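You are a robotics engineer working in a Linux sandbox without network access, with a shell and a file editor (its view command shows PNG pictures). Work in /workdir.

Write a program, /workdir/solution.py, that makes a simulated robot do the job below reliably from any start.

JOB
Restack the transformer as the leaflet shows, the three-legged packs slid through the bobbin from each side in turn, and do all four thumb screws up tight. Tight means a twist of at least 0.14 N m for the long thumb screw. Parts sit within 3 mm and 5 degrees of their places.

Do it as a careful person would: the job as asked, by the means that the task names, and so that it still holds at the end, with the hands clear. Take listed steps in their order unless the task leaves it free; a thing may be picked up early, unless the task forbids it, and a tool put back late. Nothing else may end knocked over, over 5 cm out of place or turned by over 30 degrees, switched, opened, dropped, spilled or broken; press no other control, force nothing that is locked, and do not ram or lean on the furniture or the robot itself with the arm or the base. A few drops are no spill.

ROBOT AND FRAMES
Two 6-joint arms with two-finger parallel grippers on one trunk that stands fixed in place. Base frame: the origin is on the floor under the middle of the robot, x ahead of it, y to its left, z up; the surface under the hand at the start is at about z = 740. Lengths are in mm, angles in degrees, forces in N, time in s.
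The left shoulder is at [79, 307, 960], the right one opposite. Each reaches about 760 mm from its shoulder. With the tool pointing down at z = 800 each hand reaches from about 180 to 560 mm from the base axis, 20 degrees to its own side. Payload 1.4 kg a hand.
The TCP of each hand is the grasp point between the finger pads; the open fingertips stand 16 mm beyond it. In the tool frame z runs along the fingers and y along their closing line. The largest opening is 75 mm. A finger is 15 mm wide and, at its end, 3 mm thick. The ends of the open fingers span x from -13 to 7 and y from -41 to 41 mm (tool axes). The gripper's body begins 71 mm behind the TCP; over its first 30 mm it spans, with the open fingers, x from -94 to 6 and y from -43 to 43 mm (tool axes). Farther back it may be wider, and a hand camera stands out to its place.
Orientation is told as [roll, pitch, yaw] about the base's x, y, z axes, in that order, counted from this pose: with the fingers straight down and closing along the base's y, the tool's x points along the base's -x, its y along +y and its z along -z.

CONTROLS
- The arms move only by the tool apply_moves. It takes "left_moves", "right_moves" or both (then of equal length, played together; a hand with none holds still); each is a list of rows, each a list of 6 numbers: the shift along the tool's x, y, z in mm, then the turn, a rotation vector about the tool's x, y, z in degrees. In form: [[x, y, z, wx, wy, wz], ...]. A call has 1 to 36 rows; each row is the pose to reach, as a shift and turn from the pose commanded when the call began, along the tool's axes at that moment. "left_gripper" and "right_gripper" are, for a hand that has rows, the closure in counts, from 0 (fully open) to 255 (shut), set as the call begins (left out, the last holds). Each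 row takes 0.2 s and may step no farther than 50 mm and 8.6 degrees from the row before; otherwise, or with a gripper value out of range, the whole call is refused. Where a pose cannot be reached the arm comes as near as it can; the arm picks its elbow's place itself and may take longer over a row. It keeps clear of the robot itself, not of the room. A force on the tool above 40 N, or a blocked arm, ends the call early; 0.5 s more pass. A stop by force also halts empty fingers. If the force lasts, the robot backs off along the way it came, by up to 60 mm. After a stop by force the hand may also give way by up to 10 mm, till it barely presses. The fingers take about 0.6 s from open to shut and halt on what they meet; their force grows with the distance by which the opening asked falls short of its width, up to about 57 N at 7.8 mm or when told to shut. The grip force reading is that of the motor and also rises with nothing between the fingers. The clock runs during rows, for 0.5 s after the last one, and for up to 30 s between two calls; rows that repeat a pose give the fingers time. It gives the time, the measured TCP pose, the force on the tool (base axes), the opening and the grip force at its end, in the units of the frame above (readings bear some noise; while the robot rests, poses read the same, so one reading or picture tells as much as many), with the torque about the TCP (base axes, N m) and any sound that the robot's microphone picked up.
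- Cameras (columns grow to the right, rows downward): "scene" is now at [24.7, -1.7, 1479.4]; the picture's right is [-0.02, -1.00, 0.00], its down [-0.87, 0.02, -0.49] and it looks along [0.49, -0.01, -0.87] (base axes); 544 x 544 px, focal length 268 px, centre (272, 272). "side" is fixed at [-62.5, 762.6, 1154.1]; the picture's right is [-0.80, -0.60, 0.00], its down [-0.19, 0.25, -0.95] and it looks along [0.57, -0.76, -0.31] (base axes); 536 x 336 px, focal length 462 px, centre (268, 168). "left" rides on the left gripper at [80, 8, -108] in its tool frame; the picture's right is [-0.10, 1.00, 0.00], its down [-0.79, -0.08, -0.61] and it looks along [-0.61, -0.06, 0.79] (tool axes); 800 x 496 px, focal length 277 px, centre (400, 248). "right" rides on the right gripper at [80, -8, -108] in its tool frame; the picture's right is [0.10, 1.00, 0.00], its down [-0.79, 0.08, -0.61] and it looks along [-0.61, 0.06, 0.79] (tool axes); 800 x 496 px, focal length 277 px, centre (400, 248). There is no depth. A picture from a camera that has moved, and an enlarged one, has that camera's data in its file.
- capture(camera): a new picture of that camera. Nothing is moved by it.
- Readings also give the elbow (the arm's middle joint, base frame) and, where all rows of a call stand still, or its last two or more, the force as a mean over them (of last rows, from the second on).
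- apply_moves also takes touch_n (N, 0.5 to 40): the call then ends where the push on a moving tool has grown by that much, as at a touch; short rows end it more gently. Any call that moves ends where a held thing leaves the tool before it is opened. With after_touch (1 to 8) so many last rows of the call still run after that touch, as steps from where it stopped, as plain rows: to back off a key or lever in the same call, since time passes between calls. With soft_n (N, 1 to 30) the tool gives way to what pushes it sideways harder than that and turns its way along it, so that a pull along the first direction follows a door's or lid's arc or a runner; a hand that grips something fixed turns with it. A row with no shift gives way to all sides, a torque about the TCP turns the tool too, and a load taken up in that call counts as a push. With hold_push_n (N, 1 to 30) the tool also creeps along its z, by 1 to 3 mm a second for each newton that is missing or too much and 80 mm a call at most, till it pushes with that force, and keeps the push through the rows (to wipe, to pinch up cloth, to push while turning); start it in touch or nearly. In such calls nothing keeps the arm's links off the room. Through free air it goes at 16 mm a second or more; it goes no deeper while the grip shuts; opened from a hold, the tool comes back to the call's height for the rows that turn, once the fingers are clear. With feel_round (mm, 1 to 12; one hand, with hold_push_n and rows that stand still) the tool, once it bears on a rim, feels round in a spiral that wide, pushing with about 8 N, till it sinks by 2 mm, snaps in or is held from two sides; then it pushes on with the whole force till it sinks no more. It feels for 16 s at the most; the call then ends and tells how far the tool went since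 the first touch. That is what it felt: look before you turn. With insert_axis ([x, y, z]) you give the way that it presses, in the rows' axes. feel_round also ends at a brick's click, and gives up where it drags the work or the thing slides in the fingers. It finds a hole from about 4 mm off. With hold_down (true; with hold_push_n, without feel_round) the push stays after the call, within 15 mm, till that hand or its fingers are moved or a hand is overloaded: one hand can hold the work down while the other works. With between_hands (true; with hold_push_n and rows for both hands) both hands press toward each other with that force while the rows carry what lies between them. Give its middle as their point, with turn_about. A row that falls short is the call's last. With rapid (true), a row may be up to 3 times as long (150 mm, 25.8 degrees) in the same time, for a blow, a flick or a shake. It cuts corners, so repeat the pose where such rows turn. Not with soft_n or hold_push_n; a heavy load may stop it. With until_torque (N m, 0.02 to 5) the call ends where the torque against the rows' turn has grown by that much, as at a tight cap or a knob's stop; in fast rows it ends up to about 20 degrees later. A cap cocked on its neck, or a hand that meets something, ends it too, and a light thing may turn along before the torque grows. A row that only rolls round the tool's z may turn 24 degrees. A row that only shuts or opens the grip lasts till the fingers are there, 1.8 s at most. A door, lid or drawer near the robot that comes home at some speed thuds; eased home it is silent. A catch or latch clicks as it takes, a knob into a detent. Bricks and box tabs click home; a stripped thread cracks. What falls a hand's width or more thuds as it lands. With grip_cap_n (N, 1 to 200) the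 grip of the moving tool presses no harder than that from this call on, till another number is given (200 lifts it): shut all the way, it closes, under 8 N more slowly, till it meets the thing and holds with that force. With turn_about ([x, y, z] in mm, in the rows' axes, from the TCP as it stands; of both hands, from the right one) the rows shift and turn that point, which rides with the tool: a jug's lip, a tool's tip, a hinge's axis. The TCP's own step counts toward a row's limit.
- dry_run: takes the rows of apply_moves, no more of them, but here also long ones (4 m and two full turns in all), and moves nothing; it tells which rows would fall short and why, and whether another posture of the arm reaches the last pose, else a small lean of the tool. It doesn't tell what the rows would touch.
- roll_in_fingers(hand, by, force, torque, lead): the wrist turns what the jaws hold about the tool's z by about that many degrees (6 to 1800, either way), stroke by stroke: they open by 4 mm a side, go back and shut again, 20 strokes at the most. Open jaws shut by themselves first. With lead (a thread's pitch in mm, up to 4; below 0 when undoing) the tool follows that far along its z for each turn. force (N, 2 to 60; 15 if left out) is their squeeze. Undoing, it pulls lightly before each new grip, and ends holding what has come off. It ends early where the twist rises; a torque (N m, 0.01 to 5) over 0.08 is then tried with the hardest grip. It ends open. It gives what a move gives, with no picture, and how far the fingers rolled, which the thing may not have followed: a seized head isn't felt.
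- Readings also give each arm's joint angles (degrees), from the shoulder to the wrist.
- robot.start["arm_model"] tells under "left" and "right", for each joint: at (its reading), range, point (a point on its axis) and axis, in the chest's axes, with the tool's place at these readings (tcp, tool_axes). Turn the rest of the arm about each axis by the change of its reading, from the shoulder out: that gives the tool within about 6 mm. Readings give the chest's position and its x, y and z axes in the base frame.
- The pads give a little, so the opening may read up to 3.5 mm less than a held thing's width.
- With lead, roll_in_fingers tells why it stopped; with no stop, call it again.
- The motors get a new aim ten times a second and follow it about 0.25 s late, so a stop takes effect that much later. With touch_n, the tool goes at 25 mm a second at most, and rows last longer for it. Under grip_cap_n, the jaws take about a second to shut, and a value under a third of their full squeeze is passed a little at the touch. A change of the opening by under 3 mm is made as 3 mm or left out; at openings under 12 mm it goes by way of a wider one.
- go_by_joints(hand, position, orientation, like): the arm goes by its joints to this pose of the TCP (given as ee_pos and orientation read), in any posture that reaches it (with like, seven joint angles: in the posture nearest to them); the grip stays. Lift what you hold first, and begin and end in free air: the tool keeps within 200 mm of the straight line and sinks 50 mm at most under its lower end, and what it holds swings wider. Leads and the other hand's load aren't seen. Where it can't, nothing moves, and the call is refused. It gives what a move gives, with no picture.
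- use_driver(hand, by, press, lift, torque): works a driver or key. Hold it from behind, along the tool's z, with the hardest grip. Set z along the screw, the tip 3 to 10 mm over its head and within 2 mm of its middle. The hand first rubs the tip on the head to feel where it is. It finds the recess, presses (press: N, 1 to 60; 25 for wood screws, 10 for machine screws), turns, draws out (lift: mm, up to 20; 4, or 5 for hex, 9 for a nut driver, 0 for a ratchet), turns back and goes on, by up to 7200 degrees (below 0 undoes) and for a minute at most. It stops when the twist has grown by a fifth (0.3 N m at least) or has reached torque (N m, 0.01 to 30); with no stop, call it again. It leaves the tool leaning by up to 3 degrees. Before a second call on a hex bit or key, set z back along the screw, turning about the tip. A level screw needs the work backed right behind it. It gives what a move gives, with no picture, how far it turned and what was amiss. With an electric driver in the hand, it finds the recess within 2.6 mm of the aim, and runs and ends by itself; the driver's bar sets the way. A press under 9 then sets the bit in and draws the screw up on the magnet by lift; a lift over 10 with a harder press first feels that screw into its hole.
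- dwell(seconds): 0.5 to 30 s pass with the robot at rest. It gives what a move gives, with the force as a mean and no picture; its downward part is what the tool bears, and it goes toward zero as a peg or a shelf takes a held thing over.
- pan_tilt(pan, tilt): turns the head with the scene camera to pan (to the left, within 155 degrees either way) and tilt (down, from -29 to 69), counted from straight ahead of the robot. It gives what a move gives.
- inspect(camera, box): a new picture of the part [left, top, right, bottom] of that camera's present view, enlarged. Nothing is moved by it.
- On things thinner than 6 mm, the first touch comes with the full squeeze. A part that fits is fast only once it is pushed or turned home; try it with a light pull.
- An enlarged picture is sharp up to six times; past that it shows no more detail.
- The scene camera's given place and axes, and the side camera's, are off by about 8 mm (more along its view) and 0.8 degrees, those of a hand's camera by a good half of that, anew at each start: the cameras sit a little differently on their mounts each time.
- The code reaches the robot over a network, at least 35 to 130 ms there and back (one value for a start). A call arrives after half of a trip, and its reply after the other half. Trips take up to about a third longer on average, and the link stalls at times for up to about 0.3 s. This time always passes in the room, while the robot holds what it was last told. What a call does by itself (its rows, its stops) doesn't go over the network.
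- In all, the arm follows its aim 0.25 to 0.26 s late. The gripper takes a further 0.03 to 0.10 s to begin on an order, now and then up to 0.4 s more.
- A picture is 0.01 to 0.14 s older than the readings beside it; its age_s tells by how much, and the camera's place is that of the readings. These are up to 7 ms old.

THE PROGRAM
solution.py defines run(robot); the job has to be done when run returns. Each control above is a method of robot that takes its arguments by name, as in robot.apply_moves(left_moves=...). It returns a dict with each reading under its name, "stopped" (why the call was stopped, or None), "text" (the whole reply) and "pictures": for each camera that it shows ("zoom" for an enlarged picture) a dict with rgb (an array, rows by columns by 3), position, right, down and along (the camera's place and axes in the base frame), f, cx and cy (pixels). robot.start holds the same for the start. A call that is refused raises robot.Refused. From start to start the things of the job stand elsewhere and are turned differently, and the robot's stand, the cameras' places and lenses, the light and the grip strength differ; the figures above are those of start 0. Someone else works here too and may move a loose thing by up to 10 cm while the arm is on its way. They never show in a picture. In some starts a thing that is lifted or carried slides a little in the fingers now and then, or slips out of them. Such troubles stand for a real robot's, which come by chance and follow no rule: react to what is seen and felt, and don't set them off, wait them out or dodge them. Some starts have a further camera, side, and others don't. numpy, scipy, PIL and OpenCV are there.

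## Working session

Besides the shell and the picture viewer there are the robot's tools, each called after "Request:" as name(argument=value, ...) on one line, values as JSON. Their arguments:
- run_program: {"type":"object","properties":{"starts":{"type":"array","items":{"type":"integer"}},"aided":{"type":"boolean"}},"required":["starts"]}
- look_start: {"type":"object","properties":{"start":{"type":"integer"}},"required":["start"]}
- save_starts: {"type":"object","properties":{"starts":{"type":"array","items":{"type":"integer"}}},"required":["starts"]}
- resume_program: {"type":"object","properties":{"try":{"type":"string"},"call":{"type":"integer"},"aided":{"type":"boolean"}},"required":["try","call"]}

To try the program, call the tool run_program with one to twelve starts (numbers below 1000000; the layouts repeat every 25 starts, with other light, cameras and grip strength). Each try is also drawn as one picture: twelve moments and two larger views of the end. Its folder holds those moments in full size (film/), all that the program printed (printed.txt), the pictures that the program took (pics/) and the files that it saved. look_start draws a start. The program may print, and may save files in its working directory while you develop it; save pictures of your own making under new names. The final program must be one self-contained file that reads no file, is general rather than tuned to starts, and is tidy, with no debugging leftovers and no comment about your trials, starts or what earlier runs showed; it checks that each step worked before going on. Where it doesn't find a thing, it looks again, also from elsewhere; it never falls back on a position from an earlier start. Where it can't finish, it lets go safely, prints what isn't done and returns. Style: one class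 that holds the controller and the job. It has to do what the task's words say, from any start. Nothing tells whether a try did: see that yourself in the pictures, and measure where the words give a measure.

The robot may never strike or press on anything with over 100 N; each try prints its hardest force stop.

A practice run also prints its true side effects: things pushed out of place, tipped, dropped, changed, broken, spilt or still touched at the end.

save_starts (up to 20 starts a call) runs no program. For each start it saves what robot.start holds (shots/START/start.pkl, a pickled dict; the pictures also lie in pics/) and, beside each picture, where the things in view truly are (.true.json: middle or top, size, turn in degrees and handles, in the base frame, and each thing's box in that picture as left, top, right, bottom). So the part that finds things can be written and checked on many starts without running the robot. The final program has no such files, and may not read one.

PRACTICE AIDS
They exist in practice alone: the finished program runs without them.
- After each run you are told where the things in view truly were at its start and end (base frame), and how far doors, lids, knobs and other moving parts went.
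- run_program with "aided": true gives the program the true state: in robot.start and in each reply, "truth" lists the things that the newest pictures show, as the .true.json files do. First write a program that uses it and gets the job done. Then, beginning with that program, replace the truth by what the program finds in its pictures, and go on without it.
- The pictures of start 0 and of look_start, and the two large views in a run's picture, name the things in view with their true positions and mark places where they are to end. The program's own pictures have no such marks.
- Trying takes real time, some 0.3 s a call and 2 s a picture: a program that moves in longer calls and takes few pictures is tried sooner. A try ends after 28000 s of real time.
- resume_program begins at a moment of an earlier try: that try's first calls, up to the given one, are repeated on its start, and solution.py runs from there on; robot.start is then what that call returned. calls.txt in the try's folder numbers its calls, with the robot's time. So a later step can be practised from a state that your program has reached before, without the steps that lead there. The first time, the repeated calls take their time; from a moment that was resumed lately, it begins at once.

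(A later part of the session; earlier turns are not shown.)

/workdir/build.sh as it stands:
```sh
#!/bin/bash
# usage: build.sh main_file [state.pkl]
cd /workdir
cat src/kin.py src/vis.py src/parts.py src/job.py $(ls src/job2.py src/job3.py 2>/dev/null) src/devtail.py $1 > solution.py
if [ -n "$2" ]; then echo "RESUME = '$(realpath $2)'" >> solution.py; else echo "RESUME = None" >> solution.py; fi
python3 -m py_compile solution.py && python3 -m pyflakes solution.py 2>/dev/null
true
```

```bash
cd /workdir && sed -n 261,480p src/job2.py; cat src/job3.py
```

```text
        """A picture of the work, by which the hand's pose is corrected."""
        points = np.vstack([FOOT["points"]] + [move(self.pose_of(t), t["kind"]["points"]) for t in self.things if t["placed"] or t is self.held])
        view = self.picture(hand, points, 2 + radius)
        fit = self.fit_foot(view, radius)
        if fit["match"] < 0.5:
            fit = max(fit, self.fit_foot(view, 14), key=lambda item: item["match"])
        log('  work', hand, round(fit["match"], 2), fit.get("count"), twist(fit["T"], ORIGIN))  #D
        if fit["match"] > 0.3 and np.linalg.norm(fit["T"][:3, 3]) > 1.2:
            self.anchor(hand, view, fit["T"])
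            fit = self.fit_foot(view, 4)
            log('   again', round(fit["match"], 2), fit.get("count"), twist(fit["T"], ORIGIN))  #D
        if fit["match"] < 0.42:
            keep(self, view, 'nofoot')  #D
            raise RuntimeError("the foot doesn't show in the %s hand's picture" % hand)
        self.anchor(hand, view, fit["T"])
        return view

    def sight_load(self, radius):
        """Measures where the held part is over the work; a screw is seen by the other hand, since its head hides it from above."""
        thing, hand = self.held, self.held["hand"]
        if thing["kind"] is SCREW:
            views = self.two_views(OTHER[hand])
            pivots = [self.tool_pose(hand) @ T for T in pivoted(thing["grip"], 18 if radius > 5 else 6)]
            T = self.fit_screw(thing, views, pivots, radius + 4)
            if T is None:
                raise RuntimeError("the screw doesn't show in the fingers")
            log('  grip', twist(inv(self.tool_pose(hand)) @ T, thing["grip"]))  #D
            thing["grip"] = inv(self.tool_pose(hand)) @ T
        else:
            views = [self.sight_work(hand, radius)]
            self.measure_grip(views[0])
        for view in views:  #D
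            keep(self, view, 'work')  #D
        return views

    def measure_placed(self, thing, views, radius=2.0):
        """Measures where a part lies on its level in the stack; tells whether it shows there."""
        kind, T = thing["kind"], thing["T"]
        views = [crop(view, T[:3, 3], 80, self.known_solids(thing)) for view in views]
        starts = [shifted(T, (x, y, 0)) for x, y in ((0, 0), (1.2, 0), (-1.2, 0), (0, 1.5), (0, -1.5))] + search(kind, [T], views[0], radius, True, 0.3)
        fits = [refine(kind, start, views, (radius, radius, 0.01, 0.01, 0.01, 1.5 * radius), T, (1, 0.6, 0.4, 0.3)) for start in starts]
        fit = max(fits, key=evidence)
        log('  placed', kind["name"], round(fit["match"], 2), fit["count"], twist(fit["T"], thing["goal"])[[0, 1, 5]])  #D
        if fit["match"] > 0.35:
            thing["T"] = fit["T"]
        return fit["match"] > 0.35

    def is_at(self, goal, tolerance):
        """Whether the held part rests within the tolerance of a pose."""
        thing = self.held
        miss = self.miss(thing["hand"], goal @ inv(thing["grip"]), move(thing["grip"], thing["kind"]["marks"]))
        log('  at', twist(self.pose_of(thing), goal), miss, truths(self.pose_of(thing)[:3, 3], 4))  #D
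        return bool((miss < tolerance).all())

    def bring(self, goal, run_up, tolerance, tries=4):
        """Brings the held part to a pose by the readings."""
        thing = self.held
        return self.approach(thing["hand"], goal @ inv(thing["grip"]), run_up, tolerance, move(thing["grip"], thing["kind"]["marks"]), tries)

    def steer(self, goal, run_up, tolerance, rounds=4):
        """Brings the held part to a pose, checked by pictures; tells whether it rests there."""
        for _ in range(rounds):
            self.bring(goal, run_up, tolerance)
            self.sight_load(3)
            if self.is_at(goal, tolerance):
                return True
        return False

    def carry(self, *goals, **options):
        self.glide(self.held["hand"], *[goal @ inv(self.held["grip"]) for goal in goals], **options)

    def side_step(self, outward):
        """A run-up from above and from one side, by which the play in the first joint of the holding arm is taken up."""
        across = turn("z", self.joints(self.held["hand"])[0])[:, 1]
        return 5 * np.copysign(1, across @ outward) * across + [0, 0, 3]

    def seat_bobbin(self, goal, entry):
        """Lowers the bobbin into the frame; from the frame's rim it is lifted and aimed anew."""
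        for _ in range(6):
            self.steer(shifted(goal, entry), self.side_step((1, 0, 0)), (0.55, 0.55, 1.2), 3)
            self.carry(lifted(goal, 6), step=2.5)
            if self.pose_of(self.held)[2, 3] < goal[2, 3] + 8:
                self.carry(lifted(goal, 0.8), step=2.5)
                self.sight_load(3)
                if self.is_at(goal, 2.5):
                    return
        raise RuntimeError("the bobbin doesn't go into the frame")

    def enter_bobbin(self, goal, outward):
        """Feeds the first millimetres of a three-legged pack into the bobbin, swaying till its legs pass the flange."""
        self.steer(shifted(goal, 35 * outward), 5 * outward + [0, 0, 0.5], (0.9, 1.6, 0.75), 3)
        sways = ((32.4, 0), (31.7, 1.4), (31, -1.4), (30.3, 1.4), (29.6, -1.4), (29, 0), (28, 0))
        self.carry(*[shifted(goal, depth * outward + [x, 0, 0]) for depth, x in sways], step=1.5)
        self.sight_load(3)
        return self.is_at(shifted(goal, 28 * outward), (1.8, 2.2, 1.6))

    def slide_in(self, goal, outward):
        """Slides a three-legged pack through the bobbin, clear of the layer below, in short moves."""
        hand, level = self.held["hand"], lifted(goal, 1.2)
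        if not any(self.enter_bobbin(level, outward) for _ in range(5)):
            raise RuntimeError("a three-legged pack doesn't enter the bobbin")
        for depth in (20, 12, 4):
            station = shifted(level, depth * outward)
            self.carry(station, step=2.5)
            if not self.is_at(station, (2.5, 3.5, 2.5)):
                raise RuntimeError("a three-legged pack sticks in the bobbin")
            self.learn(hand, station @ inv(self.held["grip"]))
        self.sight_load(3)
        if not self.steer(lifted(goal, 0.9), 3.5 * outward, (0.7, 0.8, 1.0), 2) and not self.is_at(goal, (1.5, 2.5, 2.5)):
            raise RuntimeError("a three-legged pack doesn't go all the way in")

    def lay_on_stack(self, goal, outward):
        """Brings a straight pack or a bracket over its place and up to the bobbin's flange; sets it right if it is then seen askew."""
        thing, hand, near = self.held, self.held["hand"], shifted(goal, 0.6 * outward + [0, 0, 1.0])
        run_up, tolerance = 3 * outward + [0, 0, 2.5], (0.55, 1.0, 0.9)
        self.steer(near, run_up, tolerance, 3)
        for _ in range(5):
            if not self.is_at(near, (1.2, 2.0, 1.6)):
                raise RuntimeError("a %s doesn't come to its place" % thing["kind"]["name"])
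            self.carry(shifted(goal, -1.2 * outward + [0, 0, 0.8]), step=0.7)
            if not self.measure_placed(thing, self.leave(goal), 4):
                break
            if (np.abs(twist(thing["T"], goal)[[0, 1, 5]]) < (1.1, 2.2, 2.5)).all():
                return
            self.grasp(hand, thing, thing["T"] @ inv(thing["grip"]), thing["width"], thing["width"] + 8)
            if not self.held:
                break
            self.bring(near, run_up, tolerance)
            self.sight_work(hand, 3)
            self.bring(near, run_up, tolerance)
        thing["placed"] = False
        raise RuntimeError("a %s doesn't lie in its place" % thing["kind"]["name"])

    def let_go(self):
        thing = self.held
        thing["T"] = self.pose_of(thing)
        self.held, self.retreat = None, None
        self.jaws(thing["hand"], thing["width"] + 8, 3)
        self.withdraw(thing["hand"], 25)

    def leave(self, goal):
        """Lets the part go in its place; gives a view of it from above that."""
        thing = self.held
        self.let_go()
        thing.update(placed=True, goal=goal, T=pose(turn("z", rotvec(thing["T"] @ inv(goal))[2]) @ goal[:3, :3], (*thing["T"][:2, 3], goal[2, 3])))
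        view = self.sight_work(thing["hand"], 4)
        keep(self, view, 'left')  #D
        log('  TRUTH', truths(goal[:3, 3], 16))  #D
        return [view]

    def place(self, step, goal):
        """Puts the held part in its place."""
        thing, hand, outward = self.held, self.held["hand"], step["outward"]
        entry = shifted(goal, step["entry"])
        self.travel(hand, shifted(entry, 5 * outward + [0, 0, 18]) @ inv(thing["grip"]), 12)
        self.sight_load(8)
        self.steer(shifted(entry, 3 * outward + [0, 0, 3]), 4 * outward + [0, 0, 3], 2.0, 1)
        self.retreat = shifted(entry, 4 * outward) @ inv(thing["grip"])
        if thing["kind"] is BOBBIN:
            self.seat_bobbin(goal, step["entry"])
            self.measure_placed(thing, self.leave(goal))
        elif thing["kind"] is E_PACK:
            self.slide_in(goal, outward)
            self.measure_placed(thing, self.leave(goal))
        else:
            self.lay_on_stack(goal, outward)

    def lay_down(self, aside):
        """Lays the held part on the board, at one of the move's poses."""
        thing, hand, goal = self.held, self.held["hand"], self.goal_for(aside)
        if goal is None:
            raise RuntimeError("there is no place to lay a %s down" % thing["kind"]["name"])
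        self.travel(hand, lifted(goal, 22) @ inv(thing["grip"]), 12)
        view = self.picture(hand, np.vstack([FOOT["points"], move(self.pose_of(thing), thing["kind"]["points"])]), 10)
        fit = self.fit_foot(view, 8)
        if fit["match"] > 0.5:
            self.anchor(hand, view, fit["T"])
        self.measure_grip(view)
        self.bring(lifted(goal, 8), (0, 0, 6), 1.5, 2)
        self.carry(lifted(goal, 0.5), step=2.5)
        self.let_go()

    def recover(self):
        """After a mishap: backs the hands off, lays down what is still held and looks round anew."""
        thing = self.held
        if thing:
            hand = thing["hand"]
            self.resume_step(hand)
            self.jaws(hand, 0, 2)
            if not self.has_width(hand, thing["width"]):
                self.things, self.held = [t for t in self.things if t is not thing], None
                self.jaws(hand, thing["width"] + 8, 3)
            elif self.retreat is not None:
                self.glide(hand, self.retreat, step=3)
        self.retreat = None
        for hand in SIDE:
            if self.tool_pose(hand)[2, 3] < 110:
                self.withdraw(hand)
        if self.held:
            hand = thing["hand"]
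            thing["match"] = 0.0
            self.measure_grip(self.picture(hand, move(self.pose_of(thing), thing["kind"]["points"]), 15))
            self.lay_down(self.step_aside(thing, thing["kind"]["rests"]))
        self.survey()

    def do_step(self, step):
        """Takes a part of the step's kind and puts it in its place, or first lays it where it is easier to take."""
        thing, move_, plan = self.choose(step)
        log('STEP' if move_ is step else 'ASIDE', step["kind"]["name"], plan["hand"], round(plan["cost"], 1), twist(thing["T"], ORIGIN), self.joints_for(plan["hand"], plan["pick"]).round(), self.joints_for(plan["hand"], plan["goal"] @ inv(thing["T"]) @ plan["pick"]).round())  #D
        plan = self.pick(thing, move_, plan)
        if plan is None:
            thing["failures"] = thing.get("failures", 0) + 1
        elif move_ is not step:
            self.lay_down(move_)
        elif step["kind"] is SCREW:
            self.put_screw(plan["goal"])
        else:
            self.place(step, plan["goal"])

    # ------------------------------------------------------------ squaring the stack
    def square_stack(self):
        """Presses the packs from both sides till their faces are flush with the frame's."""
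        options = []
        for hand in SIDE:
            world = self.surroundings()
            for pitch in range(-48, 1, 8):
                R = tool(0, pitch)[:3, :3]
                T = pose(R, [0, 0, -4 - ((FINGERTIP - PAD) @ R.T)[:, 2].min()] - R @ PAD)
                q = self.joints_for(hand, np.array([T, lifted(T, 55)]))
                if reserve(q).min() > 4 and self.room_at(hand, hand_bulk(70), T, world, 6) > 2:
                    options.append((strain(q).sum() + abs(pitch) / 40, hand, T))
        _, hand, T = min(options, key=lambda option: option[0])
        log('SQUARE', hand, self.joints_for(hand, T).round(), twist(T, ORIGIN))  #D
        self.park(OTHER[hand])
        self.travel(hand, lifted(T, 55))
        self.jaws(hand, 70)
        self.sight_work(hand, 8)
        self.approach(hand, lifted(T, 40), (0, 0, 6), 1.5, tries=2)
        self.sight_work(hand, 3)
        self.approach(hand, T, (0, 0, 6), 0.7, tries=3)
        width = self.jaws(hand, 0, 8, grip_cap_n=25)
        log('  squeezed', width, self.reply[hand + "_grip_force"], truths([0, 0, 16], 36))  #D
        self.jaws(hand, 70, 3)
        self.glide(hand, lifted(T, 55), step=10)
        self.things, self.work = [t for t in self.things if not t["kind"]["rails"]], STACK
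        view = self.sight_work(hand, 5)
        self.measure_placed(next(t for t in self.things if t["kind"] is BOBBIN), [view])

    # ------------------------------------------------------------ putting the screws in
    def post_watcher(self, hand, hole):
        """Sets the hand's camera where it sees over the hole, across the scene camera's line of sight."""
        other = OTHER[hand]
        points = np.array([(*hole[:2], z) for z in range(37, 100, 6)] + [(x, y, PLATE_Z + 1) for x in (-47, 47) for y in (-67, 67)])
        blockers = self.known_solids(self.held) + self.arm_solids(other, self.tool_pose(other)) + self.arm_solids(other, lifted(self.tool_pose(other), -25))
        ahead = unit((hole - self.scene_pose[:3, 3])[:2])

        def cost(direction, q):
            return strain(q) + 1 / (1.02 - (unit(direction[:2]) @ ahead) ** 2) + 10 * (direction[2] + 0.62) ** 2

        T = self.viewpoint(hand, points, cost, (190, 240, 310), blockers, 35, (22, 30, 38, 48))
        if T is None:
            raise RuntimeError("the %s hand's camera can't get a view of the stack" % hand)
        log('  post', hand, (T @ self.mount(hand))[:3, 3].round(), self.joints_for(hand, T).round())  #D
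        self.travel(hand, T, 25)

    def two_views(self, hand):
        """The work as the hand's camera and the scene camera see it."""
        view = self.picture("scene", np.array([(0, 0, 30.0)]))
        fit = refine(self.work, ORIGIN, [crop(view, ORIGIN[:3, 3], 130, self.part_solids())], (2, 2, 0.3, 0.05, 0.05, 0.5), None, (3, 2, 1.2, 0.8, 0.6))
        log('  scene', round(fit["match"], 2), fit["count"], twist(fit["T"], ORIGIN))  #D
        view["T"] = inv(fit["T"]) @ view["T"]
        return [self.sight_work(hand, 8), view]

    def fit_screw(self, thing, views, guesses, radius):
        """The screw's pose near the guesses, as the views show it, or None."""
        middle = guesses[len(guesses) // 2]
        views = [crop(view, move(middle, (0, 0, -25)), 55 + radius, self.known_solids(thing)) for view in views]
        starts = [middle] + [T for first, second in (views, views[::-1]) for start in search(SCREW, guesses, first, radius, keep=3)
                             for T in search(SCREW, [start], second, radius, keep=1)]
        spread = (radius, radius, radius, 6, 6, 0.1)
        fit = max((refine(SCREW, T, views, spread, middle, (2.5, 1.6, 1.0, 0.6, 0.4, 0.3)) for T in starts), key=evidence)
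        fit = polish(SCREW, fit, views, spread, middle)
        log('  screw', round(fit["match"], 2), fit["count"], move(fit["T"], (0, 0, -60)), rotvec(fit["T"] @ inv(pose(turn("z", bearing(fit["T"][:3, 0])))))[:2], 'centre', move(fit["T"], (0, 0, -27)), truths(move(fit["T"], (0, 0, -27)), 14))  #D
        return fit["T"] if fit["match"] > 0.45 and fit["count"] > 40 else None

    def bracket_hole(self, goal, views):
        """How far from the screw's goal the bracket's hole is seen; a bracket that is gone counts as loose again."""
        (bracket,), screws = ([t for t in self.placed(kind) if t["goal"][1, 3] * goal[1, 3] > 0] for kind in (BRACKET, SCREW))
        if not (self.measure_placed(bracket, views, 3) or screws or self.measure_placed(bracket, self.two_views(OTHER[self.held["hand"]]), 6)):
            bracket["placed"] = False
            raise RuntimeError("a bracket doesn't lie in its place")
        holes = move(bracket["T"], [(x, 0, 0) for x in (HOLE_X, -HOLE_X)]) - goal[:3, 3]
        return min(holes * [1, 1, 0], key=np.linalg.norm)

    def toward_arm(self, inward, across=0.0):
        """A level shift toward the holding arm's shoulder, and across that."""
        return turn("z", self.joints(self.held["hand"])[0]) @ [-inward, across, 0]

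    def hover(self, goal):
        """Brings the held screw to rest just over the bracket's hole, a little short of it, since the arm slides outward where it presses."""
        tolerance = (0.8, 0.8, 1.8)
        for _ in range(7):
            hole = self.bracket_hole(goal, self.sight_load(8))
            aim = shifted(goal, hole * max(0.5, 1 - 1 / (np.linalg.norm(hole) + 0.1)) + self.toward_arm(0.7) + [0, 0, 22.5])
            self.retreat = lifted(aim, 8) @ inv(self.held["grip"])
            if self.is_at(aim, tolerance):
                return True
            near = self.is_at(aim, (5, 5, 14))
            self.bring(aim if near else lifted(aim, 8), self.side_step((goal[0, 3], 0, 0)), tolerance if near else 2.5)
        return False

    def lower_screw(self, goal):
        """Lowers the screw in short moves, swaying where it sticks; tells whether it got deep enough to drop by itself."""
        def height():
            return self.pose_of(self.held)[2, 3] - goal[2, 3]

        start, sways = self.pose_of(self.held), [(0.7, 0), (2.2, 0), (1.5, 1.4), (1.5, -1.4), (0, 0)]
        self.carry(lifted(start, 16.3 - height()), step=1.5)
        self.is_at(lifted(start, 16.3 - start[2, 3] + goal[2, 3]), 1)  #D
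        while sways and height() > 4:
            before = height()
            self.carry(shifted(goal, self.toward_arm(*sways[0]) + [0, 0, before - 3.8]), step=1.3)
            log('  lower', sways[0], round(before, 1), round(height(), 1), move(self.pose_of(self.held), (0, 0, -60)))  #D
            if height() > before - 1.6:
                if height() < 9:
                    break
                sways.pop(0)
                self.sight_load(3)
        return height() < 10

    def put_screw(self, goal):
        """Lowers the held screw into its hole and lets it drop; from the hole's rim it is lifted and aimed anew."""
        thing, hand = self.held, self.held["hand"]
        self.travel(hand, lifted(goal, 46) @ inv(thing["grip"]), 12)
        self.post_watcher(OTHER[hand], goal[:3, 3])
        for _ in range(5):
            if self.hover(goal) and self.lower_screw(goal):
                break
            self.carry(lifted(self.pose_of(thing), goal[2, 3] + 25 - self.pose_of(thing)[2, 3]), step=3)
        else:
            raise RuntimeError("a screw doesn't go into its hole")
        self.bracket_hole(goal, self.two_views(OTHER[hand]))
        self.let_go()
        views = self.two_views(OTHER[hand])
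        T = self.fit_screw(thing, views, [pose(None, (*goal[:2, 3], z)) for z in (60, 68, 76)], 8)
        for view in views:  #D
            keep(self, view, 'left')  #D
        if T is None or np.linalg.norm(move(T, (0, 0, STACK_Z - T[2, 3]))[:2] - goal[:2, 3]) > 3:
            raise RuntimeError("a screw doesn't stand in its hole")
        thing.update(placed=True, goal=goal, T=T)

    # ------------------------------------------------------------ doing up the screws
    def head_grip(self, head, yaw, pitch):
        """The tool's pose with the pads on a standing screw's head."""
        R = tool(yaw, pitch)[:3, :3]
        return pose(R, head + [0, 0, -4 - ((FINGERTIP - PAD) @ R.T)[:, 2].min()] - R @ PAD)

    def plan_strokes(self, thing):
        """The hand, its lean and the headings between which it can turn the screw."""
        world, best = self.surroundings(without=thing), None
        head, yaws = np.r_[thing["goal"][:2, 3], SEATED_Z], np.arange(170, -171, -5.0)
        for hand in SIDE:
            for pitch in (-15, -24, -33, -42):
                poses = np.array([self.head_grip(head, yaw, pitch) for yaw in yaws])
                able = np.minimum(reserve(self.joints_for(hand, poses)), reserve(self.joints_for(hand, lifted(poses, 14)))) > 7
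                run = []
                for yaw, T, ok in zip(yaws, poses, able):
                    run = run + [yaw] if ok and self.room_at(hand, hand_bulk(28), T, world, 4) > 1.5 else []
                    merit = len(run) * 5 + pitch
                    if len(run) > 6 and (best is None or merit > best[0]):
                        best = merit, hand, pitch, run
        if best is None:
            raise RuntimeError("no hand can turn a screw")
        middle, half = np.mean(best[3]), min(best[3][0] - best[3][-1], 200) / 2
        return best[1], best[2], middle + half, middle - half

    def circle(self, hand, head, pitch, start, end, sink=0.0, step=7.5, still=0, **options):
        """Turns the hand about the screw's axis; tells whether it went all the way."""
        shares = np.linspace(0, 1, int(abs(end - start) / step) + 2)
        poses = [self.head_grip(head - [0, 0, sink * share], start + share * (end - start), pitch) for share in shares[1:]]
        return self.follow(hand, np.array([self.joints(hand)] * still + list(self.joints_for(hand, np.array(poses)))), **options)

    def sight_head(self, hand, thing):
        """Measures, with the hand's camera, how high a screw stands in its hole."""
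        view = self.sight_work(hand, 5)
        axis = thing["goal"][:2, 3]
        views = [crop(view, np.r_[axis, 55], 45, self.known_solids(thing))]
        fits = [refine(SCREW, pose(None, (*axis, z)), views, (0.6, 0.6, 4, 0.7, 0.7, 0.1), None, (1.6, 1.0, 0.6, 0.4, 0.3))
                for z in np.arange(SEATED_Z, max(thing["T"][2, 3], 60) + 4, 1.5)]
        fit = max(fits, key=evidence)
        log('  head', round(fit["match"], 2), fit["count"], fit["T"][:3, 3], truths(np.r_[axis, 30], 14))  #D
        keep(self, view, 'head')  #D
        if fit["match"] < 0.4:
            raise RuntimeError("a screw's head doesn't show in its place")
        thing["T"] = fit["T"]
        return fit["T"][2, 3]

    # ------------------------------------------------------------ the job
    def next_step(self):
        """The leaflet's first step that isn't done; the packs of a squared stack are no longer listed one by one."""
        for step in leaflet_steps():
            if not (self.work is STACK and step["kind"]["rails"]):
                if not any(np.allclose(t["goal"][:3, 3], step["poses"][0, :3, 3]) for t in self.placed(step["kind"])):
                    return step
        return None
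```

```bash
cd /workdir && ./build.sh exp/m3.py runs/022_start0/state_0797_n6.pkl && tail -5 solution.py && cat lg.sh
```

```text
    job.jaws(hand, 30, 3)
    job.sight_head(hand, thing)
    job.withdraw(hand)
BUDGET, TROUBLES = 3000, 2
RESUME = '/workdir/runs/022_start0/state_0797_n6.pkl'
#!/bin/bash
# usage: lg.sh RUN [grep-pattern] : compact log
grep -v "^ \|Trace\|^<" /workdir/runs/$1/log.txt | sed 's/np.float64//g; s/array//g; s/ cpu *[0-9]*\]/]/; s/  */ /g' | grep -E "${2:-.}" | cut -c1-${W:-170}
```

Request:
resume_program(try="022_start0", call=797, aided=true)

```text
start 0: the program ran to its end; ended at 1305 s after 144 calls; force stops 0; side effects: none; picture: runs/024_start0/film.png
truly, at the start (base frame, mm): wound bobbin middle [403.0, 68.0, 779.0], turned -15.0 degrees; straight core pack middle [415.0, 285.0, 763.0], turned -90.0 degrees; three-legged core pack middle [415.0, -135.0, 763.0], turned -90.0 degrees; straight core pack middle [415.0, -225.0, 763.0], turned -90.0 degrees; three-legged core pack middle [415.0, 195.0, 763.0], turned 90.0 degrees; straight core pack middle [520.0, 285.0, 763.0], turned -90.0 degrees; three-legged core pack middle [520.0, -135.0, 763.0], turned -90.0 degrees; straight core pack middle [520.0, -225.0, 763.0], turned -90.0 degrees; three-legged core pack middle [520.0, 195.0, 763.0], turned 90.0 degrees; clamp bracket middle [506.0, -349.0, 759.0], turned -158.0 degrees; clamp bracket middle [526.0, 440.0, 754.0], turned 172.0 degrees; long thumb screw middle [669.0, -81.0, 753.0], turned 0.0 degrees; long thumb screw middle [645.0, -159.0, 758.0], turned -40.0 degrees; long thumb screw middle [659.0, -13.0, 754.0], turned -26.0 degrees; long thumb screw middle [588.0, -223.0, 758.0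], turned -163.0 degrees; transformer parts board middle [500.0, 30.0, 766.0], turned -90.0 degrees
truly, at the end (base frame, mm): wound bobbin middle [510.0, 30.0, 791.0], turned 90.0 degrees; straight core pack middle [510.0, 52.0, 778.0], turned -90.0 degrees; three-legged core pack middle [510.0, 24.0, 778.0], turned -90.0 degrees; straight core pack middle [510.0, 8.0, 786.0], turned -90.0 degrees; three-legged core pack middle [510.0, 36.0, 786.0], turned 90.0 degrees; straight core pack middle [510.0, 52.0, 794.0], turned -89.0 degrees; three-legged core pack middle [510.0, 24.0, 794.0], turned -90.0 degrees; straight core pack middle [510.0, 7.0, 802.0], turned -90.0 degrees; three-legged core pack middle [510.0, 36.0, 802.0], turned 90.0 degrees; clamp bracket middle [510.0, 6.0, 813.0], turned -90.0 degrees; clamp bracket middle [510.0, 55.0, 813.0], turned 90.0 degrees; long thumb screw middle [483.0, 52.0, 806.0], turned 59.0 degrees; long thumb screw middle [483.0, 8.0, 806.0], turned -80.0 degrees; long thumb screw middle [538.0, 8.0, 802.0], turned -102.0 degrees; long thumb screw middle [538.0, 52.0, 806.0], turned 148.0 degrees; transformer foot middle [510.0, 30.0, 763.0], turned -90.0 degrees
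```

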